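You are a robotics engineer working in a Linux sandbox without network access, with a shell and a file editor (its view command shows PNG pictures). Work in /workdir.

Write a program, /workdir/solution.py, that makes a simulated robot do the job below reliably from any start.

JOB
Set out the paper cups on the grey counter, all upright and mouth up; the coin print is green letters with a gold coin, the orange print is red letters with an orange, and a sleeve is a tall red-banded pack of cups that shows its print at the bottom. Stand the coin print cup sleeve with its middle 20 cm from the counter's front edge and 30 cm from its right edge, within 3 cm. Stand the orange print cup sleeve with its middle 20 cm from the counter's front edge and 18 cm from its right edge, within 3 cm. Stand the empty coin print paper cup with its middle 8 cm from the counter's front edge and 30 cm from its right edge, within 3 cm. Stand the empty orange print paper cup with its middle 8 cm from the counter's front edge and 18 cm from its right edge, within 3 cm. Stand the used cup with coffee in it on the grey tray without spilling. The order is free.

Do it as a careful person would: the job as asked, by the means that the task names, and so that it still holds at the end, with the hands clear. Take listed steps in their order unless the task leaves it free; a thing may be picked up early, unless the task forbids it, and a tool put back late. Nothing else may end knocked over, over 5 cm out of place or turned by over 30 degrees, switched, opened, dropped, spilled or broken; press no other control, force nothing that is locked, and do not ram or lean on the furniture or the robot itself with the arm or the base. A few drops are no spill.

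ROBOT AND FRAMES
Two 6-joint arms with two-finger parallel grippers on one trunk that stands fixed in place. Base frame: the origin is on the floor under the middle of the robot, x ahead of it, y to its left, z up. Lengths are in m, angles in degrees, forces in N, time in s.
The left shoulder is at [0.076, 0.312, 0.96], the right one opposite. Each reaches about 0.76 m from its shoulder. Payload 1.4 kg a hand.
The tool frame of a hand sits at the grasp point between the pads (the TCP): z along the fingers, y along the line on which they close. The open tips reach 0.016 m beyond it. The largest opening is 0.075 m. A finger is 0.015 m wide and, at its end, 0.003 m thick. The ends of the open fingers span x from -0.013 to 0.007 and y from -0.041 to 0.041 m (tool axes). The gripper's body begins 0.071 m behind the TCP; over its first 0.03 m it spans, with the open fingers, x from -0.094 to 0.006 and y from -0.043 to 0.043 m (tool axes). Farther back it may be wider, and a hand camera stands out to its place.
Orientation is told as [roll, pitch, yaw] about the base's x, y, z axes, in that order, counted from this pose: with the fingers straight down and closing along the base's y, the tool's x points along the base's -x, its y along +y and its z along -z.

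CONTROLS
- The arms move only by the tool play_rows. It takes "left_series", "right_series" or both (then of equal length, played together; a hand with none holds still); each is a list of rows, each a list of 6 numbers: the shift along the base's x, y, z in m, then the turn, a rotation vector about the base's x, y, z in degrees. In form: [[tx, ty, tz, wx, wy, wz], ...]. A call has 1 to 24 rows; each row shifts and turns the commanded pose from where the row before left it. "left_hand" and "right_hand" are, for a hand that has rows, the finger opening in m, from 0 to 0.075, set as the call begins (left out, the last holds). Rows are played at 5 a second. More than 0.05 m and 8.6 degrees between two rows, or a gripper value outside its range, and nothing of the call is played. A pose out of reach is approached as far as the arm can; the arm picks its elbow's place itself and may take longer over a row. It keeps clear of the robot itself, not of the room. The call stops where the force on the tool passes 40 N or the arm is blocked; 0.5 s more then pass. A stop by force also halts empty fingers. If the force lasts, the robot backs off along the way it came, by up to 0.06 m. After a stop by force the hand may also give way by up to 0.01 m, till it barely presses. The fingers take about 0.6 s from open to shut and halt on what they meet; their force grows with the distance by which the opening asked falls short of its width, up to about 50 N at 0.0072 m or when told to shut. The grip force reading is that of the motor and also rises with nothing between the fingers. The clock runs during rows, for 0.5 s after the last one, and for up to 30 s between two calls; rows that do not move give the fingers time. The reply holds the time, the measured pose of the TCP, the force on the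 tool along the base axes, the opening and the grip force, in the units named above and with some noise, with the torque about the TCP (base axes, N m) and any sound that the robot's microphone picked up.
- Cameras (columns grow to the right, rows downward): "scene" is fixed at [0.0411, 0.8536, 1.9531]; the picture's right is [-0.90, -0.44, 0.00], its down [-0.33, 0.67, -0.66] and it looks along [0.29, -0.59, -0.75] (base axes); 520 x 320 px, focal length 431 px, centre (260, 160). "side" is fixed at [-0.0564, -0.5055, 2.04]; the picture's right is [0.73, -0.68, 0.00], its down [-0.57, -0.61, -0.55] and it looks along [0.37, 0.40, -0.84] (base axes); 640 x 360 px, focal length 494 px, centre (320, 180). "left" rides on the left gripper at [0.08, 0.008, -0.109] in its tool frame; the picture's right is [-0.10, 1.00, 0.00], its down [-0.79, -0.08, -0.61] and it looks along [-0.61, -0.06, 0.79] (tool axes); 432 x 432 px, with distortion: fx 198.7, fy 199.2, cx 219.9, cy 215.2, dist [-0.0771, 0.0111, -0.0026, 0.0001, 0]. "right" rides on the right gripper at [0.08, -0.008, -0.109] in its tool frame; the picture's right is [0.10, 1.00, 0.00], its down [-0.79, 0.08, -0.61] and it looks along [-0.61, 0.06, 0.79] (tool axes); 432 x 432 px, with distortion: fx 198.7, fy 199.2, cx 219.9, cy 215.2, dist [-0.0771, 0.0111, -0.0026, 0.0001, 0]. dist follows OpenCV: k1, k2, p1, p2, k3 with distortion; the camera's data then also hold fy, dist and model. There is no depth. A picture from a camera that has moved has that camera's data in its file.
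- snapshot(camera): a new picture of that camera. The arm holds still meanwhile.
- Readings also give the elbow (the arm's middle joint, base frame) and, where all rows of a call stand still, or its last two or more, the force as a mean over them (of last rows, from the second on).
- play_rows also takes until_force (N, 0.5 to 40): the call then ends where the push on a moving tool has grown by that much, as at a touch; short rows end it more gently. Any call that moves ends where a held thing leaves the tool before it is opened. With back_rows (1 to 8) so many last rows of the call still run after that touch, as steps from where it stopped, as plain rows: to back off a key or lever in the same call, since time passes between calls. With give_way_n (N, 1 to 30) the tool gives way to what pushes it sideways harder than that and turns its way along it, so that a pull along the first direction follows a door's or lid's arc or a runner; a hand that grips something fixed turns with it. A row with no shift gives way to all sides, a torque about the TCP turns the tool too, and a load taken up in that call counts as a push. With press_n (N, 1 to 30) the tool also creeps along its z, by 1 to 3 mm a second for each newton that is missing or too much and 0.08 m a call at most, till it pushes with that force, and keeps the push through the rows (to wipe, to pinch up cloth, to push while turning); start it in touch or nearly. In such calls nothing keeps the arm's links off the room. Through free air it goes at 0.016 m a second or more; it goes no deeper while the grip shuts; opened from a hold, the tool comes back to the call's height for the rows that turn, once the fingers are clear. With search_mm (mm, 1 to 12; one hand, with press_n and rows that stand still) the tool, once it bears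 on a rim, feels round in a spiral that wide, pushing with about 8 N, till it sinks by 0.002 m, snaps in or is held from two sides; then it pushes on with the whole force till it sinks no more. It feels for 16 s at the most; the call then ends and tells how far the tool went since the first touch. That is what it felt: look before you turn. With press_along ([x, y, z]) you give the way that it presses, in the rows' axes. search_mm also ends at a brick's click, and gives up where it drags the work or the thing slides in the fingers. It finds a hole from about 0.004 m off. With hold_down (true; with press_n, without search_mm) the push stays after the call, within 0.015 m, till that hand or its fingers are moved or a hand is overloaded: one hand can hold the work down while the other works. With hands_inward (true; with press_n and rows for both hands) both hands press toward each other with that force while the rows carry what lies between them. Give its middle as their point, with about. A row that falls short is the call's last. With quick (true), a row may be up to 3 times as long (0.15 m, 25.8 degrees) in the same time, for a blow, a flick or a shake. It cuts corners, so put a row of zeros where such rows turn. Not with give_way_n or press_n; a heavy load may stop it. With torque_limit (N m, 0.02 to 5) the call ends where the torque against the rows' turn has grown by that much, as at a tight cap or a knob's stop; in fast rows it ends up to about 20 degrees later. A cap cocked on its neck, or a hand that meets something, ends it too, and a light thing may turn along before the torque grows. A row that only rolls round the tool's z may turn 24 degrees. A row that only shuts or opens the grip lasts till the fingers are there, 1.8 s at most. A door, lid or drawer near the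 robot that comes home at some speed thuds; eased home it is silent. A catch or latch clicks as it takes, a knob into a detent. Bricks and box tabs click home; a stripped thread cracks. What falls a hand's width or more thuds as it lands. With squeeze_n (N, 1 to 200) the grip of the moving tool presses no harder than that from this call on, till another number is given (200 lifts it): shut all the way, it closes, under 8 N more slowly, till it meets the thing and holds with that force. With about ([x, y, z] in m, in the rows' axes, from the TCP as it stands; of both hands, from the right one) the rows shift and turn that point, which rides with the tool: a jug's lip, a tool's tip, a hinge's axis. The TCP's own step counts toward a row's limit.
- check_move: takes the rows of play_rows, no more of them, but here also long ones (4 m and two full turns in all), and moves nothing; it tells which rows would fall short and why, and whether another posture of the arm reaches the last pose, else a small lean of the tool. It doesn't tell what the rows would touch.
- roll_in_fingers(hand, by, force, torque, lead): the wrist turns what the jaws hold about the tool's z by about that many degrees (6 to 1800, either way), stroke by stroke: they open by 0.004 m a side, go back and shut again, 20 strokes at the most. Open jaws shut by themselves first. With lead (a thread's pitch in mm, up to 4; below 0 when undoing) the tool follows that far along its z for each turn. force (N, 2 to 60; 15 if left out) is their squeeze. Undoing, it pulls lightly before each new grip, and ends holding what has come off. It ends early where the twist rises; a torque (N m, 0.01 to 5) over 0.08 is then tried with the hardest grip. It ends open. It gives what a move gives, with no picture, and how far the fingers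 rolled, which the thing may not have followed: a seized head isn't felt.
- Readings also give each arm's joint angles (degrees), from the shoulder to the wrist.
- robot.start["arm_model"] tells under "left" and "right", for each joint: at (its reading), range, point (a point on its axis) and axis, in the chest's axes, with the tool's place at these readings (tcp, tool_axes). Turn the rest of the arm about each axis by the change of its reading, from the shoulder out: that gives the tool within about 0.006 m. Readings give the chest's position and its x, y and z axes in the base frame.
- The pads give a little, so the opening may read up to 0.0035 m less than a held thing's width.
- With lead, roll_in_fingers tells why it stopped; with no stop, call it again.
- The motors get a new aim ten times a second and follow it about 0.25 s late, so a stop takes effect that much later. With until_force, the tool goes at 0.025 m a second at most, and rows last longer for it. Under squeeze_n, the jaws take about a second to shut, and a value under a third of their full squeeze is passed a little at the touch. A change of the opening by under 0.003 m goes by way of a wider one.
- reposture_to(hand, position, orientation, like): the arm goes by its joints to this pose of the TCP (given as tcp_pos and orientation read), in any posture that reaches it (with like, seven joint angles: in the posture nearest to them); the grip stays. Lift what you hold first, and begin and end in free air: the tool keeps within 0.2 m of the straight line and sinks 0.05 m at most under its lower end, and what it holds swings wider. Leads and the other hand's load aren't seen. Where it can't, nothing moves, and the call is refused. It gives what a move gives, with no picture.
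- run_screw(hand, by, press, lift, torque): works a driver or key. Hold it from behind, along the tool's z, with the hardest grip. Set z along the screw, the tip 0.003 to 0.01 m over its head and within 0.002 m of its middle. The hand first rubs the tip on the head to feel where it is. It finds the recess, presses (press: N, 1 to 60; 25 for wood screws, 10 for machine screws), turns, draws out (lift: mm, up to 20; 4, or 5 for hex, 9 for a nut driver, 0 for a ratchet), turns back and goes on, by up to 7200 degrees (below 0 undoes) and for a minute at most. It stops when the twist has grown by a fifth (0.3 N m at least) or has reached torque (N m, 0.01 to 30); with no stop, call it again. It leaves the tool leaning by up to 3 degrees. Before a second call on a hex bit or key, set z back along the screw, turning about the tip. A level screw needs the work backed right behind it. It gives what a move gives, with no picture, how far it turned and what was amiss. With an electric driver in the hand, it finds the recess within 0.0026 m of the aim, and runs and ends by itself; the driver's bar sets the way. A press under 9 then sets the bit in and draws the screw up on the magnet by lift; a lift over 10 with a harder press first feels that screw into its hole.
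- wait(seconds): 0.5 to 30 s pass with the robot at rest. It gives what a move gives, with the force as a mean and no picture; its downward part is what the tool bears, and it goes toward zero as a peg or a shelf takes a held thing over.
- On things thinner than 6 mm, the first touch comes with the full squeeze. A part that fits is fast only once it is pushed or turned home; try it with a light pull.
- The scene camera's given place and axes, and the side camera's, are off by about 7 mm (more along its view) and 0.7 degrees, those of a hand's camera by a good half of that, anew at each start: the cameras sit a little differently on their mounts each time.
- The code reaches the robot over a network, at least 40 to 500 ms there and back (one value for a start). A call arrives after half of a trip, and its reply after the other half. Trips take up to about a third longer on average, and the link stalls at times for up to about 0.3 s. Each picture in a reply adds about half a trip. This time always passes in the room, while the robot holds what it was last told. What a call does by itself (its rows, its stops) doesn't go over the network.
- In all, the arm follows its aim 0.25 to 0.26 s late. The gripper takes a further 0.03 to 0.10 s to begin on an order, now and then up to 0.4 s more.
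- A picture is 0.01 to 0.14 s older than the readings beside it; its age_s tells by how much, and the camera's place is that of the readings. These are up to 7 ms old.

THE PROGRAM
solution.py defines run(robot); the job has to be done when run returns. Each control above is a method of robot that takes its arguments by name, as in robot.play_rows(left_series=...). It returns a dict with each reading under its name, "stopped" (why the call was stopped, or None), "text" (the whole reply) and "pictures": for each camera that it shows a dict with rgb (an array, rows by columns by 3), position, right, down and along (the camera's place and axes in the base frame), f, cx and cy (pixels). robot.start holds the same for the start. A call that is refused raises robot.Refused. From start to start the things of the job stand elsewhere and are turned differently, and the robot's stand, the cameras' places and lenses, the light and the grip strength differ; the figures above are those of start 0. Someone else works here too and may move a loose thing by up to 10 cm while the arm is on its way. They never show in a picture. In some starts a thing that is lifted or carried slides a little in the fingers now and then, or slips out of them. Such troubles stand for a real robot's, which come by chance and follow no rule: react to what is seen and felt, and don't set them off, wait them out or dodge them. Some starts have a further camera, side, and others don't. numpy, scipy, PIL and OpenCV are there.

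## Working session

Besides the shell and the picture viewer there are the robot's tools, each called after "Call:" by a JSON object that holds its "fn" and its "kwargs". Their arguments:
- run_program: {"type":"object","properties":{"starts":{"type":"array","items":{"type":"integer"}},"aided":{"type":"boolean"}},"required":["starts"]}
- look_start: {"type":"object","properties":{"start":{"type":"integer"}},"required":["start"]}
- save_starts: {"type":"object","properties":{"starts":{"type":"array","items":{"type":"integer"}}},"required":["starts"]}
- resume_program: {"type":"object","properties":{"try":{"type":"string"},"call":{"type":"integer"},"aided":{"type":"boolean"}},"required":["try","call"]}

Start 0 reads:
time_s: 0.0
left_tcp_pos: [0.241, 0.4666, 1.035]
left_orientation: [1.5, -1.1, 0.2]
left_wrist_force: [1.4, 1.2, 0.2]
left_torque: [0.01, 0.01, -0.01]
left_gripper_width: 0.0753
left_grasp_force: 0.0
left_joint angles: [-36.2, 1.3, 0.0, 90.7, 86.4, 90.5, -36.0]
left_elbow: [0.0819, 0.3174, 1.2234]
right_tcp_pos: [0.3032, -0.301, 0.8849]
right_orientation: [0.2, 0.5, -0.1]
right_wrist_force: [-0.4, 0.7, 0.7]
right_torque: [0.01, 0.01, 0.0]
right_gripper_width: 0.0749
right_grasp_force: 0.1
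right_joint angles: [-0.3, 7.9, 0.0, 118.4, 54.2, 89.8, -0.2]
right_elbow: [0.1162, -0.3006, 1.2192]
chest position: [0.0002, 0.0001, 0.9599]
chest axes: [[1.0, 0.0, 0.0], [0.0, 1.0, 0.0], [0.0, 0.0, 1.0]]
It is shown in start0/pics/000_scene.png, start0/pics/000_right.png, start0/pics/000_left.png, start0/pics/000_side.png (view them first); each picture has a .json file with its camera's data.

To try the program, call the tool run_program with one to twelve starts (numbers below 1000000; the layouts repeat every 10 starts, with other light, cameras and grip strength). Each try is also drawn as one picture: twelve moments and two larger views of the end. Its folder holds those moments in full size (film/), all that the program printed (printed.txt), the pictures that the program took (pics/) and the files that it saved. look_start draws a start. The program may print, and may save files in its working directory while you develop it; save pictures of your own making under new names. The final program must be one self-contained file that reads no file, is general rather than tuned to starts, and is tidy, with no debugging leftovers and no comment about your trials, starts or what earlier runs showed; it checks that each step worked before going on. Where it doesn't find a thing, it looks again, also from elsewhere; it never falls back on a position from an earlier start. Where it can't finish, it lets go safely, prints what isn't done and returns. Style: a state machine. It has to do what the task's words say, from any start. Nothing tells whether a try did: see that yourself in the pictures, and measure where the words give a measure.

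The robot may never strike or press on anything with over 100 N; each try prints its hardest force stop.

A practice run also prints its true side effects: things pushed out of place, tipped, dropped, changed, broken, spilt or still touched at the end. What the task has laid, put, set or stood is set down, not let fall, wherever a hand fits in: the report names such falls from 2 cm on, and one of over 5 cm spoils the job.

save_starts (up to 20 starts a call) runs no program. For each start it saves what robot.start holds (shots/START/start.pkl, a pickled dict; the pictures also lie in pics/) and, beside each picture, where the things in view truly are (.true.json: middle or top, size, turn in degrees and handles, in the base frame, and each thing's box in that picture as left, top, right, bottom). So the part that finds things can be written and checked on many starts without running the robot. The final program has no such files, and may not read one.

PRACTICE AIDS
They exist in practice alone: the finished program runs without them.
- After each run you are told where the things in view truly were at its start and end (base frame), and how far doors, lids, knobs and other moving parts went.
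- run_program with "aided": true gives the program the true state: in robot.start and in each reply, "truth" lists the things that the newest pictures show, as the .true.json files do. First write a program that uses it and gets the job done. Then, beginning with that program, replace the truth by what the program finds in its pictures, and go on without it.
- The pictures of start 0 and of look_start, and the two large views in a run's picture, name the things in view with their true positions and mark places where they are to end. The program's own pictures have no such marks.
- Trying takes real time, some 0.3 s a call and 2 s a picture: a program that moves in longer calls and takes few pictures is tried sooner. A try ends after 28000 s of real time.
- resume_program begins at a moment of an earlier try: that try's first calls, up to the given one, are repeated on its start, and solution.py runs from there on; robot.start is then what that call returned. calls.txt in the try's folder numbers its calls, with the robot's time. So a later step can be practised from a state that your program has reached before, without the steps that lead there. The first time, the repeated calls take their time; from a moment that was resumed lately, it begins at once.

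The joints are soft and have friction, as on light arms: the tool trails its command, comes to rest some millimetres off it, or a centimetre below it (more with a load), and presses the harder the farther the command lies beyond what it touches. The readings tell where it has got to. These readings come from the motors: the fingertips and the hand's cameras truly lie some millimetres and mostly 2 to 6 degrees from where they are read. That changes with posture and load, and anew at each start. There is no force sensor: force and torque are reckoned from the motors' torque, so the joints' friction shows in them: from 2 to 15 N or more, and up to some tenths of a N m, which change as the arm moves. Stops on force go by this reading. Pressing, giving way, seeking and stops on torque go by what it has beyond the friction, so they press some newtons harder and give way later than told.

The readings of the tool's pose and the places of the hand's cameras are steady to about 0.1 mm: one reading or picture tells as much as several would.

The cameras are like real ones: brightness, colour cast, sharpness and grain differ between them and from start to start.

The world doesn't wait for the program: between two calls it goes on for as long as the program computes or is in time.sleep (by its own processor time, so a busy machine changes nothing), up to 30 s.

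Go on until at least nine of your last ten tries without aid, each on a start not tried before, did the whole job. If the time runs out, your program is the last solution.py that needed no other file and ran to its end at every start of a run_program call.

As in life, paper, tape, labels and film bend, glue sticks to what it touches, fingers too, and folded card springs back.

```bash
cd /workdir; ls -laR . | head -50; cat start0/pics/*.json; nproc; free -g; python3 --version; python3 -c "import cv2, scipy, numpy; print(cv2.__version__, scipy.__version__, numpy.__version__)"; pip list 2>/dev/null
```

```text
.:
total 16
drwxr-xr-x  4 agent agent 4096 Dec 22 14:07 .
drwxr-xr-x 22 root  root  4096 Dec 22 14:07 ..
drwxr-xr-x  2 agent agent 4096 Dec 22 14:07 pics
drwxr-xr-x  3 agent agent 4096 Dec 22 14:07 start0

./pics:
total 8
drwxr-xr-x 2 agent agent 4096 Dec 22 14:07 .
drwxr-xr-x 4 agent agent 4096 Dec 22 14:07 ..

./start0:
total 12
drwxr-xr-x 3 agent agent 4096 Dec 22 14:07 .
drwxr-xr-x 4 agent agent 4096 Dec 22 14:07 ..
drwxr-xr-x 2 agent agent 4096 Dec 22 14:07 pics

./start0/pics:
total 992
drwxr-xr-x 2 agent agent   4096 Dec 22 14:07 .
drwxr-xr-x 3 agent agent   4096 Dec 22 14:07 ..
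-rw-r--r-- 1 agent agent    276 Jan  1  1970 000_left.json
-rw-r--r-- 1 agent agent 221955 Jan  1  1970 000_left.png
-rw-r--r-- 1 agent agent    278 Jan  1  1970 000_right.json
-rw-r--r-- 1 agent agent 211249 Jan  1  1970 000_right.png
-rw-r--r-- 1 agent agent    198 Jan  1  1970 000_scene.json
-rw-r--r-- 1 agent agent 234078 Jan  1  1970 000_scene.png
-rw-r--r-- 1 agent agent    197 Jan  1  1970 000_side.json
-rw-r--r-- 1 agent agent 313899 Jan  1  1970 000_side.png
{"position": [0.1595, 0.4707, 1.1424], "right": [0.0922, 0.9954, 0.0265], "down": [0.7762, -0.0885, 0.6244], "along": [0.6238, -0.037, -0.7807], "f": 198.7, "cx": 219.9, "cy": 215.2, "fy": 199.2, "dist": [-0.0771, 0.0111, -0.0026, 0.0001, 0], "model": "radial", "age_s": 0.04}{"position": [0.2243, -0.3086, 0.9951], "right": [-0.0974, 0.9952, 0.0033], "down": [0.7925, 0.0754, 0.6053], "along": [0.6021, 0.0616, -0.7961], "f": 198.7, "cx": 219.9, "cy": 215.2, "fy": 199.2, "dist": [-0.0771, 0.0111, -0.0026, 0.0001, 0], "model": "radial", "age_s": 0.032}{"position": [0.0411, 0.8536, 1.9531], "right": [-0.8961, -0.4439, 0.0], "down": [-0.3323, 0.6708, -0.663], "along": [0.2943, -0.5941, -0.7486], "f": 430.7, "cx": 260.0, "cy": 160.0, "age_s": 0.032}{"position": [-0.0564, -0.5055, 2.04], "right": [0.7289, -0.6846, 0.0], "down": [-0.5737, -0.6108, -0.5457], "along": [0.3736, 0.3977, -0.838], "f": 494.5, "cx": 320.0, "cy": 180.0, "age_s": 0.051}2
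               total        used        free      shared  buff/cache   available
Mem:               3           0           3           0           0           3
Swap:              0           0           0
Python 3.13.15
4.12.0 1.16.1 2.3.5
```

View /workdir/start0/pics/000_scene.png

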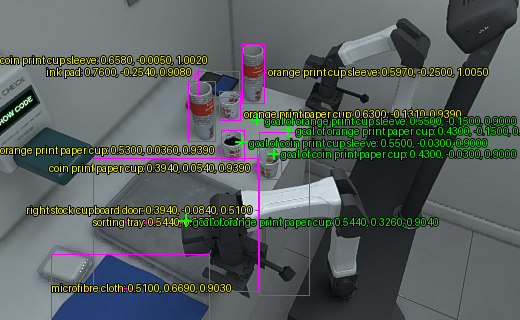

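View /workdir/start0/pics/000_side.png

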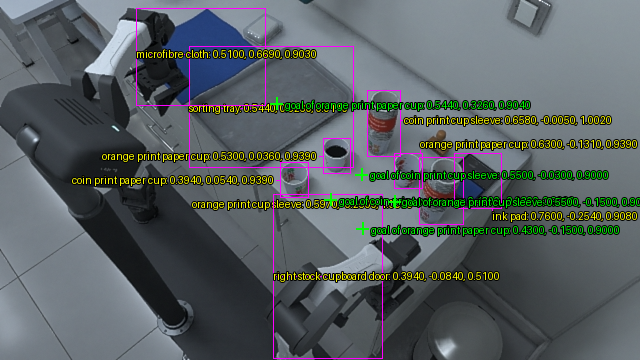

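View /workdir/start0/pics/000_right.png

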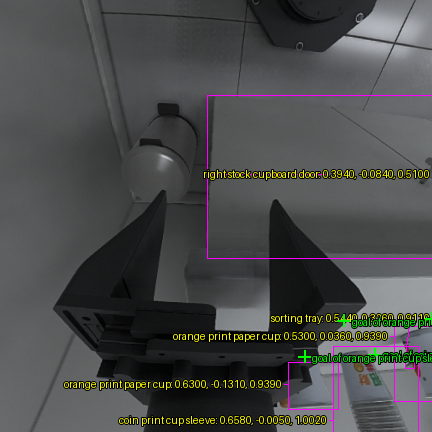

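View /workdir/start0/pics/000_left.png

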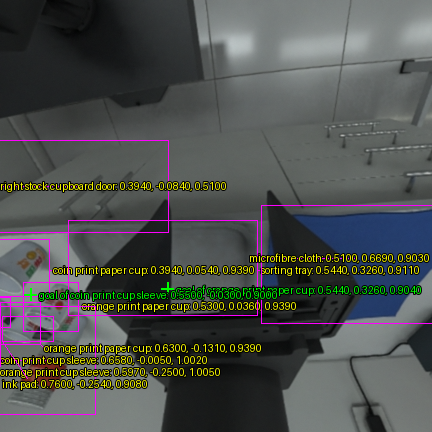

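Call:
{"fn": "save_starts", "kwargs": {"starts": [0,1,2,3,4,5,6,7,8,9,10,11,12,13,14,15,16,17,18,19]}}

```text
shots/0: start.pkl, pics/000_scene.true.json, pics/000_right.true.json, pics/000_left.true.json, pics/000_side.true.json
shots/1: start.pkl, pics/000_scene.true.json, pics/000_right.true.json, pics/000_left.true.json, pics/000_side.true.json
shots/2: start.pkl, pics/000_scene.true.json, pics/000_right.true.json, pics/000_left.true.json, pics/000_side.true.json
shots/3: start.pkl, pics/000_scene.true.json, pics/000_right.true.json, pics/000_left.true.json, pics/000_side.true.json
shots/4: start.pkl, 
shots/5: start.pkl, pics/000_scene.true.json, pics/000_right.true.json, pics/000_left.true.json, pics/000_side.true.json
shots/6: start.pkl, pics/000_scene.true.json, pics/000_right.true.json, pics/000_left.true.json, pics/000_side.true.json
shots/7: start.pkl, pics/000_scene.true.json, pics/000_right.true.json, pics/000_left.true.json, pics/000_side.true.json
shots/8: start.pkl, pics/000_scene.true.json, pics/000_right.true.json, pics/000_left.true.json, pics/000_side.true.json
shots/9: start.pkl, pics/000_scene.true.json, pics/000_right.true.json, pics/000_left.true.json, pics/000_side.true.json
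shots/10: start.pkl, pics/000_scene.true.json, pics/000_right.true.json, pics/000_left.true.json, pics/000_side.true.json
shots/11: start.pkl, pics/000_scene.true.json, pics/000_right.true.json, pics/000_left.true.json, pics/000_side.true.json
shots/12: start.pkl, pics/000_scene.true.json, pics/000_right.true.json, pics/000_left.true.json, pics/000_side.true.json
shots/13: start.pkl, pics/000_scene.true.json, pics/000_right.true.json, pics/000_left.true.json, pics/000_side.true.json
shots/14: start.pkl, 
shots/15: start.pkl, pics/000_scene.true.json, pics/000_right.true.json, pics/000_left.true.json, pics/000_side.true.json
shots/16: start.pkl, pics/000_scene.true.json, pics/000_right.true.json, pics/000_left.true.json, pics/000_side.true.json
shots/17: start.pkl, pics/000_scene.true.json, pics/000_right.true.json, pics/000_left.true.json, pics/000_side.true.json
shots/18: start.pkl, pics/000_scene.true.json, pics/000_right.true.json, pics/000_left.true.json, pics/000_side.true.json
shots/19: start.pkl, pics/000_scene.true.json, pics/000_right.true.json, pics/000_left.true.json, pics/000_side.true.json
```

```bash
cd /workdir; ls -R shots/0 shots/4 shots/14; cat shots/0/pics/000_scene.true.json; echo; python3 -c "
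import pickle
for s in (0,4):
  d=pickle.load(open(f'shots/{s}/start.pkl','rb'))
  for k,v in d.items():
    if k=='pictures':
        for c,p in v.items(): print(c,{a:(b.shape if a=='rgb' else b) for a,b in p.items()})
    else: print(k,repr(v))
"
```

```text
shots/0:
pics
start.pkl

shots/0/pics:
000_left.json
000_left.png
000_left.true.json
000_right.json
000_right.png
000_right.true.json
000_scene.json
000_scene.png
000_scene.true.json
000_side.json
000_side.png
000_side.true.json

shots/14:
pics
start.pkl

shots/14/pics:
000_left.json
000_left.png
000_right.json
000_right.png
000_scene.json
000_scene.png
000_side.json
000_side.png

shots/4:
pics
start.pkl

shots/4/pics:
000_left.json
000_left.png
000_right.json
000_right.png
000_scene.json
000_scene.png
000_side.json
000_side.png
{"time_s": 0.0, "things": [{"name": "orange print paper cup", "centre": [0.53, 0.036, 0.939], "size": [0.073, 0.073, 0.079], "yaw": -141.0, "tilt": 0, "foot_top_z": [0.9, 0.979], "box": [221, 130, 244, 161]}, {"name": "tray", "top": [0.544, 0.326, 0.904], "size": [0.37, 0.26], "yaw": 177.0}, {"name": "orange print paper cup", "centre": [0.63, -0.131, 0.939], "size": [0.073, 0.073, 0.079], "yaw": 176.0, "tilt": 0, "foot_top_z": [0.9, 0.979], "box": [219, 91, 240, 120]}, {"name": "service counter", "top": [0.48, 0.44, 0.9], "size": [1.44, 0.2], "yaw": -90.0}, {"name": "coin print paper cup", "centre": [0.394, 0.054, 0.939], "size": [0.073, 0.073, 0.079], "yaw": 0.0, "tilt": 0, "foot_top_z": [0.9, 0.979], "box": [257, 147, 281, 179]}, {"name": "coin print cup sleeve", "centre": [0.658, -0.005, 1.002], "size": [0.075, 0.075, 0.203], "yaw": -82.0, "tilt": 0, "foot_top_z": [0.9, 1.103], "box": [188, 81, 215, 141]}, {"name": "orange print cup sleeve", "centre": [0.597, -0.25, 1.005], "size": [0.075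, 0.075, 0.21], "yaw": -107.0, "tilt": 0, "foot_top_z": [0.9, 1.11], "box": [242, 44, 264, 103]}, {"name": "sorting tray", "centre": [0.544, 0.326, 0.911], "size": [0.43, 0.32, 0.022], "yaw": 177.0, "tilt": 0, "foot_top_z": [0.9, 0.922], "box": [93, 158, 258, 291]}, {"name": "microfibre cloth", "centre": [0.51, 0.669, 0.903], "corners": [[0.666, 0.507, 0.903], [0.668, 0.829, 0.905], [0.345, 0.839, 0.903], [0.343, 0.515, 0.904]], "top_z": 0.905, "own_corners": [[0.345, 0.839, 0.903], [0.343, 0.515, 0.904], [0.666, 0.507, 0.903], [0.668, 0.829, 0.905]], "lies_open": 1.0, "box": [51, 254, 209, 320]}, {"name": "right stock cupboard door", "centre": [0.394, -0.084, 0.51], "handles": [[0.347, 0.094, 0.747]], "moves": "turns", "axis": [0.0, 0.0, 1.0], "pivot": [0.385, -0.308, 0.509], "now": 0.0, "shut_open": [0.0, 108.0], "box": [259, 132, 309, 295]}, {"name": "ink pad", "centre": [0.76, -0.254, 0.908], "size": [0.11, 0.144, 0.016], "yaw": -90.0, "tilt": 0, "foot_top_z": [0.9, 0.916], "box": [198, 71, 239, 97]}]}
stopped None
text 'time_s: 0.0\nleft_tcp_pos: [0.241, 0.4666, 1.035]\nleft_orientation: [1.5, -1.1, 0.2]\nleft_wrist_force: [1.4, 1.2, 0.2]\nleft_torque: [0.01, 0.01, -0.01]\nleft_gripper_width: 0.0753\nleft_grasp_force: 0.0\nleft_joint angles: [-36.2, 1.3, 0.0, 90.7, 86.4, 90.5, -36.0]\nleft_elbow: [0.0819, 0.3174, 1.2234]\nright_tcp_pos: [0.3032, -0.301, 0.8849]\nright_orientation: [0.2, 0.5, -0.1]\nright_wrist_force: [-0.4, 0.7, 0.7]\nright_torque: [0.01, 0.01, 0.0]\nright_gripper_width: 0.0749\nright_grasp_force: 0.1\nright_joint angles: [-0.3, 7.9, 0.0, 118.4, 54.2, 89.8, -0.2]\nright_elbow: [0.1162, -0.3006, 1.2192]\nchest position: [0.0002, 0.0001, 0.9599]\nchest axes: [[1.0, 0.0, 0.0], [0.0, 1.0, 0.0], [0.0, 0.0, 1.0]]'
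time_s 0.0
left_tcp_pos [0.241, 0.4666, 1.035]
left_orientation [1.5, -1.1, 0.2]
left_wrist_force [1.4, 1.2, 0.2]
left_torque [0.01, 0.01, -0.01]
left_gripper_width 0.0753
left_grasp_force 0.0
left_joint angles [-36.2, 1.3, 0.0, 90.7, 86.4, 90.5, -36.0]
left_elbow [0.0819, 0.3174, 1.2234]
right_tcp_pos [0.3032, -0.301, 0.8849]
right_orientation [0.2, 0.5, -0.1]
right_wrist_force [-0.4, 0.7, 0.7]
right_torque [0.01, 0.01, 0.0]
right_gripper_width 0.0749
right_grasp_force 0.1
right_joint angles [-0.3, 7.9, 0.0, 118.4, 54.2, 89.8, -0.2]
right_elbow [0.1162, -0.3006, 1.2192]
chest position [0.0002, 0.0001, 0.9599]
chest axes [[1.0, 0.0, 0.0], [0.0, 1.0, 0.0], [0.0, 0.0, 1.0]]
scene {'position': array([0.0411, 0.8536, 1.9531]), 'right': array([-0.8961, -0.4439,  0.    ]), 'down': array([-0.3323,  0.6708, -0.663 ]), 'along': array([ 0.2943, -0.5941, -0.7486]), 'f': 430.7, 'cx': 260.0, 'cy': 160.0, 'age_s': 0.032, 'rgb': (320, 520, 3)}
right {'position': array([ 0.2243, -0.3086,  0.9951]), 'right': array([-0.0974,  0.9952,  0.0033]), 'down': array([0.7925, 0.0754, 0.6053]), 'along': array([ 0.6021,  0.0616, -0.7961]), 'f': 198.7, 'cx': 219.9, 'cy': 215.2, 'fy': 199.2, 'dist': array([-0.0771,  0.0111, -0.0026,  0.0001,  0.    ]), 'model': 'radial', 'age_s': 0.032, 'rgb': (432, 432, 3)}
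left {'position': array([0.1595, 0.4707, 1.1424]), 'right': array([0.0922, 0.9954, 0.0265]), 'down': array([ 0.7762, -0.0885,  0.6244]), 'along': array([ 0.6238, -0.037 , -0.7807]), 'f': 198.7, 'cx': 219.9, 'cy': 215.2, 'fy': 199.2, 'dist': array([-0.0771,  0.0111, -0.0026,  0.0001,  0.    ]), 'model': 'radial', 'age_s': 0.04, 'rgb': (432, 432, 3)}
side {'position': array([-0.0564, -0.5055,  2.04  ]), 'right': array([ 0.7289, -0.6846,  0.    ]), 'down': array([-0.5737, -0.6108, -0.5457]), 'along': array([ 0.3736,  0.3977, -0.838 ]), 'f': 494.5, 'cx': 320.0, 'cy': 180.0, 'age_s': 0.051, 'rgb': (360, 640, 3)}
arm_model {'left': {'at': [-36.23, 1.26, 0.0, 90.66, 86.35, 90.55, -35.98], 'range': [[-148.0, 173.0], [-88.0, 118.0], [0.0, 0.0], [2.0, 175.0], [-88.0, 88.0], [2.0, 178.0], [-118.0, 118.0]], 'point': [[0.06, 0.3, -0.0409], [0.0761, 0.3118, 0.0], [0.0761, 0.3118, 0.0], [0.0808, 0.3152, 0.2639], [0.28, 0.4611, 0.3157], [0.3136, 0.4858, 0.2429], [0.2824, 0.4634, 0.2064]], 'axis': [[0.0, 0.0, -1.0], [-0.591, 0.8067, 0.0], [0.0, 0.0, 0.0], [-0.591, 0.8067, 0.0], [-0.591, 0.8067, 0.0], [0.8063, 0.5907, 0.03], [-0.0186, -0.0255, 0.9995]], 'slides': [False, False, False, False, False, False, False], 'tcp': [0.2409, 0.4665, 0.0747], 'tool_axes': [[-0.9998, -0.0041, -0.0187], [-0.0046, 0.9997, 0.0254], [0.0186, 0.0255, -0.9995]]}, 'right': {'at': [-0.3, 7.92, 0.0, 118.41, 54.17, 89.84, -0.24], 'range': [[-148.0, 173.0], [-88.0, 118.0], [0.0, 0.0], [2.0, 175.0], [-88.0, 88.0], [2.0, 178.0], [-118.0, 118.0]], 'point': [[0.06, -0.3, -0.0409], [0.08, -0.3001, 0.0], [0.08, -0.3001, 0.0], [0.1164, -0.3003, 0.2615], [0.3493, -0.3015, 0.1647], [0.3882, -0.3017, 0.0903], [0.3484, -0.3014, 0.0554]], 'axis': [[0.0, 0.0, 1.0], [0.0053, 1.0, 0.0], [0.0, 0.0, 0.0], [0.0053, 1.0, 0.0], [0.0053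, 1.0, 0.0], [-1.0, 0.0053, 0.0087], [-0.0087, 0.0029, -1.0]], 'slides': [False, False, False, False, False, False, False], 'tcp': [0.3032, -0.301, -0.0752], 'tool_axes': [[-1.0, 0.0011, 0.0087], [0.0011, 1.0, 0.0029], [-0.0087, 0.0029, -1.0]]}}
stopped None
text 'time_s: 0.0\nleft_tcp_pos: [0.3085, 0.3005, 1.033]\nleft_orientation: [0.5, -0.9, -0.5]\nleft_wrist_force: [0.2, 0.4, 0.4]\nleft_torque: [0.03, -0.03, -0.01]\nleft_gripper_width: 0.0752\nleft_grasp_force: 0.1\nleft_joint angles: [0.3, 4.8, 0.0, 87.3, 87.0, 90.5, -0.2]\nleft_elbow: [0.1012, 0.2989, 1.2239]\nright_tcp_pos: [0.2363, -0.463, 1.0346]\nright_orientation: [-0.5, 0.1, -0.3]\nright_wrist_force: [0.7, -0.3, 0.1]\nright_torque: [-0.02, 0.02, -0.03]\nright_gripper_width: 0.0751\nright_grasp_force: 0.1\nright_joint angles: [-36.2, 1.3, 0.0, 90.8, 87.7, 90.5, -35.9]\nright_elbow: [0.0819, -0.3139, 1.2221]\nchest position: [0.0, 0.0001, 0.9599]\nchest axes: [[1.0, 0.0, 0.0], [0.0, 1.0, 0.0], [0.0, 0.0, 1.0]]'
time_s 0.0
left_tcp_pos [0.3085, 0.3005, 1.033]
left_orientation [0.5, -0.9, -0.5]
left_wrist_force [0.2, 0.4, 0.4]
left_torque [0.03, -0.03, -0.01]
left_gripper_width 0.0752
left_grasp_force 0.1
left_joint angles [0.3, 4.8, 0.0, 87.3, 87.0, 90.5, -0.2]
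left_elbow [0.1012, 0.2989, 1.2239]
right_tcp_pos [0.2363, -0.463, 1.0346]
right_orientation [-0.5, 0.1, -0.3]
right_wrist_force [0.7, -0.3, 0.1]
right_torque [-0.02, 0.02, -0.03]
right_gripper_width 0.0751
right_grasp_force 0.1
right_joint angles [-36.2, 1.3, 0.0, 90.8, 87.7, 90.5, -35.9]
right_elbow [0.0819, -0.3139, 1.2221]
chest position [0.0, 0.0001, 0.9599]
chest axes [[1.0, 0.0, 0.0], [0.0, 1.0, 0.0], [0.0, 0.0, 1.0]]
scene {'position': array([ 0.0843, -0.4091,  1.8361]), 'right': array([ 0.6192, -0.7852,  0.    ]), 'down': array([-0.6367, -0.5021, -0.5853]), 'along': array([ 0.4596,  0.3624, -0.8108]), 'f': 439.6, 'cx': 260.0, 'cy': 160.0, 'age_s': 0.046, 'rgb': (320, 520, 3)}
right {'position': array([ 0.1558, -0.4694,  1.1448]), 'right': array([-0.0911,  0.9958, -0.0088]), 'down': array([0.7889, 0.0776, 0.6096]), 'along': array([ 0.6077,  0.0485, -0.7926]), 'f': 198.7, 'cx': 219.9, 'cy': 215.2, 'fy': 199.2, 'dist': array([-0.0771,  0.0111, -0.0026,  0.0001,  0.    ]), 'model': 'radial', 'age_s': 0.043, 'rgb': (432, 432, 3)}
left {'position': array([0.227 , 0.3094, 1.1407]), 'right': array([0.1064, 0.9943, 0.0098]), 'down': array([ 0.7772, -0.0894,  0.623 ]), 'along': array([ 0.6203, -0.0587, -0.7823]), 'f': 198.7, 'cx': 219.9, 'cy': 215.2, 'fy': 199.2, 'dist': array([-0.0771,  0.0111, -0.0026,  0.0001,  0.    ]), 'model': 'radial', 'age_s': 0.03, 'rgb': (432, 432, 3)}
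side {'position': array([0.5677, 0.6152, 1.738 ]), 'right': array([-0.9955,  0.0944,  0.    ]), 'down': array([ 0.0728,  0.7683, -0.636 ]), 'along': array([-0.06  , -0.6331, -0.7717]), 'f': 370.5, 'cx': 320.0, 'cy': 180.0, 'age_s': 0.036, 'rgb': (360, 640, 3)}
arm_model {'left': {'at': [0.26, 4.76, 0.0, 87.34, 87.03, 90.49, -0.21], 'range': [[-148.0, 173.0], [-88.0, 118.0], [0.0, 0.0], [2.0, 175.0], [-88.0, 88.0], [2.0, 178.0], [-118.0, 118.0]], 'point': [[0.06, 0.3, -0.0409], [0.08, 0.2999, 0.0], [0.08, 0.2999, 0.0], [0.1019, 0.2998, 0.2631], [0.3489, 0.2987, 0.3141], [0.3896, 0.2985, 0.2407], [0.3506, 0.299, 0.2048]], 'axis': [[0.0, 0.0, -1.0], [0.0045, 1.0, 0.0], [0.0, 0.0, 0.0], [0.0045, 1.0, 0.0], [0.0045, 1.0, 0.0], [0.9999, -0.0045, 0.0153], [-0.0153, -0.0084, 0.9998]], 'slides': [False, False, False, False, False, False, False], 'tcp': [0.3086, 0.3004, 0.0731], 'tool_axes': [[-0.9999, 0.0082, -0.0153], [0.0081, 0.9999, 0.0085], [0.0153, 0.0084, -0.9998]]}, 'right': {'at': [-36.21, 1.33, 0.0, 90.76, 87.68, 90.47, -35.89], 'range': [[-148.0, 173.0], [-88.0, 118.0], [0.0, 0.0], [2.0, 175.0], [-88.0, 88.0], [2.0, 178.0], [-118.0, 118.0]], 'point': [[0.06, -0.3, -0.0409], [0.0762, -0.3118, 0.0], [0.0762, -0.3118, 0.0], [0.0811, -0.3154, 0.2639], [0.2804, -0.4613, 0.315], [0.3125, -0.4848, 0.2411], [0.2806, -0.4618, 0.2057]], 'axis': [[0.0, 0.0, 1.0], [0.5907, 0.8069, 0.0], [0.0, 0.0, 0.0], [0.5907, 0.8069, 0.0], [0.5907, 0.8069, 0.0], [-0.8069, 0.5907, -0.004], [-0.0016, -0.0089, -1.0]], 'slides': [False, False, False, False, False, False, False], 'tcp': [0.2364, -0.4628, 0.0747], 'tool_axes': [[-1.0, 0.0056, 0.0016], [0.0055, 0.9999, -0.0089], [-0.0016, -0.0089, -1.0]]}}
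```

```bash
cd /workdir; python3 -c "
import json,glob
for s in range(20):
  print('==',s)
  fs=glob.glob(f'shots/{s}/pics/*.true.json')
  seen={}
  for f in fs:
    for t in json.load(open(f))['things']:
      seen[(t['name'],str(t.get('centre',t.get('top'))))]=t
  for k in sorted(seen):
    t=seen[k]
    if s<10 or 'cup' in t['name'] and 'board' not in t['name']: print('  ',t['name'],t.get('centre',t.get('top')),t.get('size'),t.get('yaw'),t.get('tilt'),t.get('foot_top_z'))
"
python3 -c "
from PIL import Image
import os
for cam in ('scene','side'):
  for part in (0,1):
    W,H=(780,480) if cam=='scene' else (800,450)
    im=Image.new('RGB',(W*2,H*3))
    for i in range(5):
      s=part*5+i
      p=f'shots/{s}/pics/000_{cam}.png'
      if os.path.exists(p): im.paste(Image.open(p).resize((W,H),Image.LANCZOS),((i%2)*W,(i//2)*H))
    im.save(f'/tmp/m_{cam}{part}.png')
"
```

```text
== 0
   coin print cup sleeve [0.658, -0.005, 1.002] [0.075, 0.075, 0.203] -82.0 0 [0.9, 1.103]
   coin print paper cup [0.394, 0.054, 0.939] [0.073, 0.073, 0.079] 0.0 0 [0.9, 0.979]
   ink pad [0.76, -0.254, 0.908] [0.11, 0.144, 0.016] -90.0 0 [0.9, 0.916]
   microfibre cloth [0.51, 0.669, 0.903] None None None None
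   orange print cup sleeve [0.597, -0.25, 1.005] [0.075, 0.075, 0.21] -107.0 0 [0.9, 1.11]
   orange print paper cup [0.53, 0.036, 0.939] [0.073, 0.073, 0.079] -141.0 0 [0.9, 0.979]
   orange print paper cup [0.63, -0.131, 0.939] [0.073, 0.073, 0.079] 176.0 0 [0.9, 0.979]
   right stock cupboard door [0.394, -0.084, 0.51] None None None None
   service counter [0.48, 0.44, 0.9] [1.44, 0.2] -90.0 None None
   sorting tray [0.544, 0.326, 0.911] [0.43, 0.32, 0.022] 177.0 0 [0.9, 0.922]
   tray [0.544, 0.326, 0.904] [0.37, 0.26] 177.0 None None
== 1
   coin print cup sleeve [0.631, 0.013, 1.002] [0.075, 0.075, 0.203] -154.0 0 [0.9, 1.103]
   coin print paper cup [0.397, 0.037, 0.939] [0.073, 0.073, 0.079] 163.0 0 [0.9, 0.979]
   ink pad [0.732, -0.27, 0.908] [0.11, 0.144, 0.016] -90.0 0 [0.9, 0.916]
   left stock cupboard door [0.394, 0.314, 0.51] None None None None
   microfibre cloth [0.51, 0.619, 0.903] None None None None
   orange print cup sleeve [0.579, -0.27, 1.005] [0.075, 0.075, 0.21] -43.0 0 [0.9, 1.11]
   orange print paper cup [0.512, 0.03, 0.939] [0.073, 0.073, 0.079] -90.0 0 [0.9, 0.979]
   orange print paper cup [0.583, -0.111, 0.939] [0.073, 0.073, 0.079] -131.0 0 [0.9, 0.979]
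   right stock cupboard door [0.394, -0.134, 0.51] None None None None
   service counter [0.48, 0.39, 0.9] [1.44, 0.2] -90.0 None None
   sorting tray [0.689, 0.255, 0.911] [0.43, 0.32, 0.022] -4.0 0 [0.9, 0.922]
   tray [0.689, 0.255, 0.904] [0.37, 0.26] -4.0 None None
== 2
   coin print cup sleeve [0.697, -0.074, 1.002] [0.075, 0.075, 0.203] 39.0 0 [0.9, 1.103]
   coin print paper cup [0.465, -0.02, 0.939] [0.073, 0.073, 0.079] -90.0 0 [0.9, 0.979]
   left stock cupboard door [0.394, 0.264, 0.51] None None None None
   microfibre cloth [0.51, 0.569, 0.903] None None None None
   orange print cup sleeve [0.647, -0.319, 1.005] [0.075, 0.075, 0.21] -105.0 0 [0.9, 1.11]
   orange print paper cup [0.569, -0.037, 0.939] [0.073, 0.073, 0.079] -158.0 0 [0.9, 0.979]
   orange print paper cup [0.673, -0.208, 0.939] [0.073, 0.073, 0.079] 176.0 0 [0.9, 0.979]
   right stock cupboard door [0.394, -0.184, 0.51] None None None None
   service counter [0.48, 0.34, 0.9] [1.44, 0.2] -90.0 None None
   sorting tray [0.631, 0.211, 0.911] [0.43, 0.32, 0.022] -6.0 0 [0.9, 0.922]
   tray [0.631, 0.211, 0.904] [0.37, 0.26] -6.0 None None
== 3
   coin print cup sleeve [0.699, -0.01, 1.002] [0.075, 0.075, 0.203] -90.0 0 [0.9, 1.103]
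   coin print paper cup [0.448, 0.008, 0.939] [0.073, 0.073, 0.079] 82.0 0 [0.9, 0.979]
   left stock cupboard door [0.394, 0.314, 0.51] None None None None
   microfibre cloth [0.51, 0.619, 0.903] None None None None
   orange print cup sleeve [0.647, -0.248, 1.005] [0.075, 0.075, 0.21] -105.0 0 [0.9, 1.11]
   orange print paper cup [0.561, 0.013, 0.939] [0.073, 0.073, 0.079] -156.0 0 [0.9, 0.979]
   orange print paper cup [0.673, -0.105, 0.939] [0.073, 0.073, 0.079] 96.0 0 [0.9, 0.979]
   right stock cupboard door [0.394, -0.134, 0.51] None None None None
   service counter [0.48, 0.39, 0.9] [1.44, 0.2] -90.0 None None
   sorting tray [0.677, 0.27, 0.911] [0.43, 0.32, 0.022] -176.0 0 [0.9, 0.922]
   tray [0.677, 0.27, 0.904] [0.37, 0.26] -176.0 None None
== 4
== 5
   coin print cup sleeve [0.709, -0.06, 1.002] [0.075, 0.075, 0.203] 17.0 0 [0.9, 1.103]
   coin print paper cup [0.486, -0.024, 0.939] [0.073, 0.073, 0.079] -165.0 0 [0.9, 0.979]
   microfibre cloth [0.46, 0.569, 0.903] None None None None
   orange print cup sleeve [0.65, -0.303, 1.005] [0.075, 0.075, 0.21] 1.0 0 [0.9, 1.11]
   orange print paper cup [0.596, -0.02, 0.939] [0.073, 0.073, 0.079] -90.0 0 [0.9, 0.979]
   orange print paper cup [0.669, -0.197, 0.939] [0.073, 0.073, 0.079] 119.0 0 [0.9, 0.979]
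   service counter [0.43, 0.34, 0.9] [1.44, 0.2] -90.0 None None
   tray [0.656, 0.21, 0.904] [0.37, 0.26] 0.0 None None
== 6
   coin print cup sleeve [0.714, 0.229, 1.002] [0.075, 0.075, 0.203] 165.0 0 [0.9, 1.103]
   coin print paper cup [0.477, 0.264, 0.939] [0.073, 0.073, 0.079] -96.0 0 [0.9, 0.979]
   orange print cup sleeve [0.675, -0.059, 1.005] [0.075, 0.075, 0.21] -6.0 0 [0.9, 1.11]
   orange print paper cup [0.591, 0.28, 0.939] [0.073, 0.073, 0.079] -90.0 0 [0.9, 0.979]
   orange print paper cup [0.703, 0.093, 0.939] [0.073, 0.073, 0.079] -169.0 0 [0.9, 0.979]
   service counter [0.43, 0.64, 0.9] [1.44, 0.2] -90.0 None None
   sorting tray [0.603, 0.529, 0.911] [0.43, 0.32, 0.022] 2.0 0 [0.9, 0.922]
   tray [0.603, 0.529, 0.904] [0.37, 0.26] 2.0 None None
== 7
   coin print cup sleeve [0.705, -0.063, 1.002] [0.075, 0.075, 0.203] 15.0 0 [0.9, 1.103]
   coin print paper cup [0.452, -0.018, 0.939] [0.073, 0.073, 0.079] 77.0 0 [0.9, 0.979]
   microfibre cloth [0.46, 0.569, 0.903] None None None None
   orange print cup sleeve [0.658, -0.3, 1.005] [0.075, 0.075, 0.21] -148.0 0 [0.9, 1.11]
   orange print paper cup [0.604, -0.02, 0.939] [0.073, 0.073, 0.079] -90.0 0 [0.9, 0.979]
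   orange print paper cup [0.686, -0.166, 0.939] [0.073, 0.073, 0.079] -103.0 0 [0.9, 0.979]
   service counter [0.43, 0.34, 0.9] [1.44, 0.2] -90.0 None None
   tray [0.61, 0.221, 0.904] [0.37, 0.26] 180.0 None None
== 8
   coin print cup sleeve [0.675, -0.031, 1.002] [0.075, 0.075, 0.203] 48.0 0 [0.9, 1.103]
   coin print paper cup [0.448, -0.01, 0.939] [0.073, 0.073, 0.079] 101.0 0 [0.9, 0.979]
   ink pad [0.76, -0.301, 0.908] [0.11, 0.144, 0.016] -90.0 0 [0.9, 0.916]
   microfibre cloth [0.51, 0.619, 0.903] None None None None
   orange print cup sleeve [0.607, -0.303, 1.005] [0.075, 0.075, 0.21] -96.0 0 [0.9, 1.11]
   orange print paper cup [0.551, -0.011, 0.939] [0.073, 0.073, 0.079] 81.0 0 [0.9, 0.979]
   orange print paper cup [0.635, -0.159, 0.939] [0.073, 0.073, 0.079] 59.0 0 [0.9, 0.979]
   right stock cupboard door [0.394, -0.134, 0.51] None None None None
   service counter [0.48, 0.39, 0.9] [1.44, 0.2] -90.0 None None
   sorting tray [0.523, 0.257, 0.911] [0.43, 0.32, 0.022] 3.0 0 [0.9, 0.922]
   tray [0.523, 0.257, 0.904] [0.37, 0.26] 3.0 None None
== 9
   coin print cup sleeve [0.703, -0.01, 1.002] [0.075, 0.075, 0.203] -90.0 0 [0.9, 1.103]
   coin print paper cup [0.435, 0.01, 0.939] [0.073, 0.073, 0.079] 142.0 0 [0.9, 0.979]
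   microfibre cloth [0.51, 0.619, 0.903] None None None None
   orange print cup sleeve [0.635, -0.26, 1.005] [0.075, 0.075, 0.21] 171.0 0 [0.9, 1.11]
   orange print paper cup [0.586, 0.02, 0.939] [0.073, 0.073, 0.079] -140.0 0 [0.9, 0.979]
   orange print paper cup [0.66, -0.11, 0.939] [0.073, 0.073, 0.079] 108.0 0 [0.9, 0.979]
   right stock cupboard door [0.394, -0.134, 0.51] None None None None
   service counter [0.48, 0.39, 0.9] [1.44, 0.2] -90.0 None None
   sorting tray [0.568, 0.264, 0.911] [0.43, 0.32, 0.022] -175.0 0 [0.9, 0.922]
   tray [0.568, 0.264, 0.904] [0.37, 0.26] -175.0 None None
== 10
   coin print cup sleeve [0.658, -0.005, 1.002] [0.075, 0.075, 0.203] -82.0 0 [0.9, 1.103]
   coin print paper cup [0.394, 0.054, 0.939] [0.073, 0.073, 0.079] 0.0 0 [0.9, 0.979]
   orange print cup sleeve [0.597, -0.25, 1.005] [0.075, 0.075, 0.21] -107.0 0 [0.9, 1.11]
   orange print paper cup [0.53, 0.036, 0.939] [0.073, 0.073, 0.079] -141.0 0 [0.9, 0.979]
   orange print paper cup [0.63, -0.131, 0.939] [0.073, 0.073, 0.079] 176.0 0 [0.9, 0.979]
== 11
   coin print cup sleeve [0.631, 0.013, 1.002] [0.075, 0.075, 0.203] -154.0 0 [0.9, 1.103]
   coin print paper cup [0.397, 0.037, 0.939] [0.073, 0.073, 0.079] 163.0 0 [0.9, 0.979]
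   orange print cup sleeve [0.579, -0.27, 1.005] [0.075, 0.075, 0.21] -43.0 0 [0.9, 1.11]
   orange print paper cup [0.512, 0.03, 0.939] [0.073, 0.073, 0.079] -90.0 0 [0.9, 0.979]
   orange print paper cup [0.583, -0.111, 0.939] [0.073, 0.073, 0.079] -131.0 0 [0.9, 0.979]
== 12
   coin print cup sleeve [0.697, -0.074, 1.002] [0.075, 0.075, 0.203] 39.0 0 [0.9, 1.103]
   coin print paper cup [0.465, -0.02, 0.939] [0.073, 0.073, 0.079] -90.0 0 [0.9, 0.979]
   orange print cup sleeve [0.647, -0.319, 1.005] [0.075, 0.075, 0.21] -105.0 0 [0.9, 1.11]
   orange print paper cup [0.569, -0.037, 0.939] [0.073, 0.073, 0.079] -158.0 0 [0.9, 0.979]
   orange print paper cup [0.673, -0.208, 0.939] [0.073, 0.073, 0.079] 176.0 0 [0.9, 0.979]
== 13
   coin print cup sleeve [0.699, -0.01, 1.002] [0.075, 0.075, 0.203] -90.0 0 [0.9, 1.103]
   coin print paper cup [0.448, 0.008, 0.939] [0.073, 0.073, 0.079] 82.0 0 [0.9, 0.979]
   orange print cup sleeve [0.647, -0.248, 1.005] [0.075, 0.075, 0.21] -105.0 0 [0.9, 1.11]
   orange print paper cup [0.561, 0.013, 0.939] [0.073, 0.073, 0.079] -156.0 0 [0.9, 0.979]
   orange print paper cup [0.673, -0.105, 0.939] [0.073, 0.073, 0.079] 96.0 0 [0.9, 0.979]
== 14
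== 15
   coin print cup sleeve [0.709, -0.06, 1.002] [0.075, 0.075, 0.203] 17.0 0 [0.9, 1.103]
   coin print paper cup [0.486, -0.024, 0.939] [0.073, 0.073, 0.079] -165.0 0 [0.9, 0.979]
   orange print cup sleeve [0.65, -0.303, 1.005] [0.075, 0.075, 0.21] 1.0 0 [0.9, 1.11]
   orange print paper cup [0.596, -0.02, 0.939] [0.073, 0.073, 0.079] -90.0 0 [0.9, 0.979]
   orange print paper cup [0.669, -0.197, 0.939] [0.073, 0.073, 0.079] 119.0 0 [0.9, 0.979]
== 16
   coin print cup sleeve [0.714, 0.229, 1.002] [0.075, 0.075, 0.203] 165.0 0 [0.9, 1.103]
   coin print paper cup [0.477, 0.264, 0.939] [0.073, 0.073, 0.079] -96.0 0 [0.9, 0.979]
   orange print cup sleeve [0.675, -0.059, 1.005] [0.075, 0.075, 0.21] -6.0 0 [0.9, 1.11]
   orange print paper cup [0.591, 0.28, 0.939] [0.073, 0.073, 0.079] -90.0 0 [0.9, 0.979]
   orange print paper cup [0.703, 0.093, 0.939] [0.073, 0.073, 0.079] -169.0 0 [0.9, 0.979]
== 17
   coin print cup sleeve [0.705, -0.063, 1.002] [0.075, 0.075, 0.203] 15.0 0 [0.9, 1.103]
   coin print paper cup [0.452, -0.018, 0.939] [0.073, 0.073, 0.079] 77.0 0 [0.9, 0.979]
   orange print cup sleeve [0.658, -0.3, 1.005] [0.075, 0.075, 0.21] -148.0 0 [0.9, 1.11]
   orange print paper cup [0.604, -0.02, 0.939] [0.073, 0.073, 0.079] -90.0 0 [0.9, 0.979]
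   orange print paper cup [0.686, -0.166, 0.939] [0.073, 0.073, 0.079] -103.0 0 [0.9, 0.979]
== 18
   coin print cup sleeve [0.675, -0.031, 1.002] [0.075, 0.075, 0.203] 48.0 0 [0.9, 1.103]
   coin print paper cup [0.448, -0.01, 0.939] [0.073, 0.073, 0.079] 101.0 0 [0.9, 0.979]
   orange print cup sleeve [0.607, -0.303, 1.005] [0.075, 0.075, 0.21] -96.0 0 [0.9, 1.11]
   orange print paper cup [0.551, -0.011, 0.939] [0.073, 0.073, 0.079] 81.0 0 [0.9, 0.979]
   orange print paper cup [0.635, -0.159, 0.939] [0.073, 0.073, 0.079] 59.0 0 [0.9, 0.979]
== 19
   coin print cup sleeve [0.703, -0.01, 1.002] [0.075, 0.075, 0.203] -90.0 0 [0.9, 1.103]
   coin print paper cup [0.435, 0.01, 0.939] [0.073, 0.073, 0.079] 142.0 0 [0.9, 0.979]
   orange print cup sleeve [0.635, -0.26, 1.005] [0.075, 0.075, 0.21] 171.0 0 [0.9, 1.11]
   orange print paper cup [0.586, 0.02, 0.939] [0.073, 0.073, 0.079] -140.0 0 [0.9, 0.979]
   orange print paper cup [0.66, -0.11, 0.939] [0.073, 0.073, 0.079] 108.0 0 [0.9, 0.979]
```

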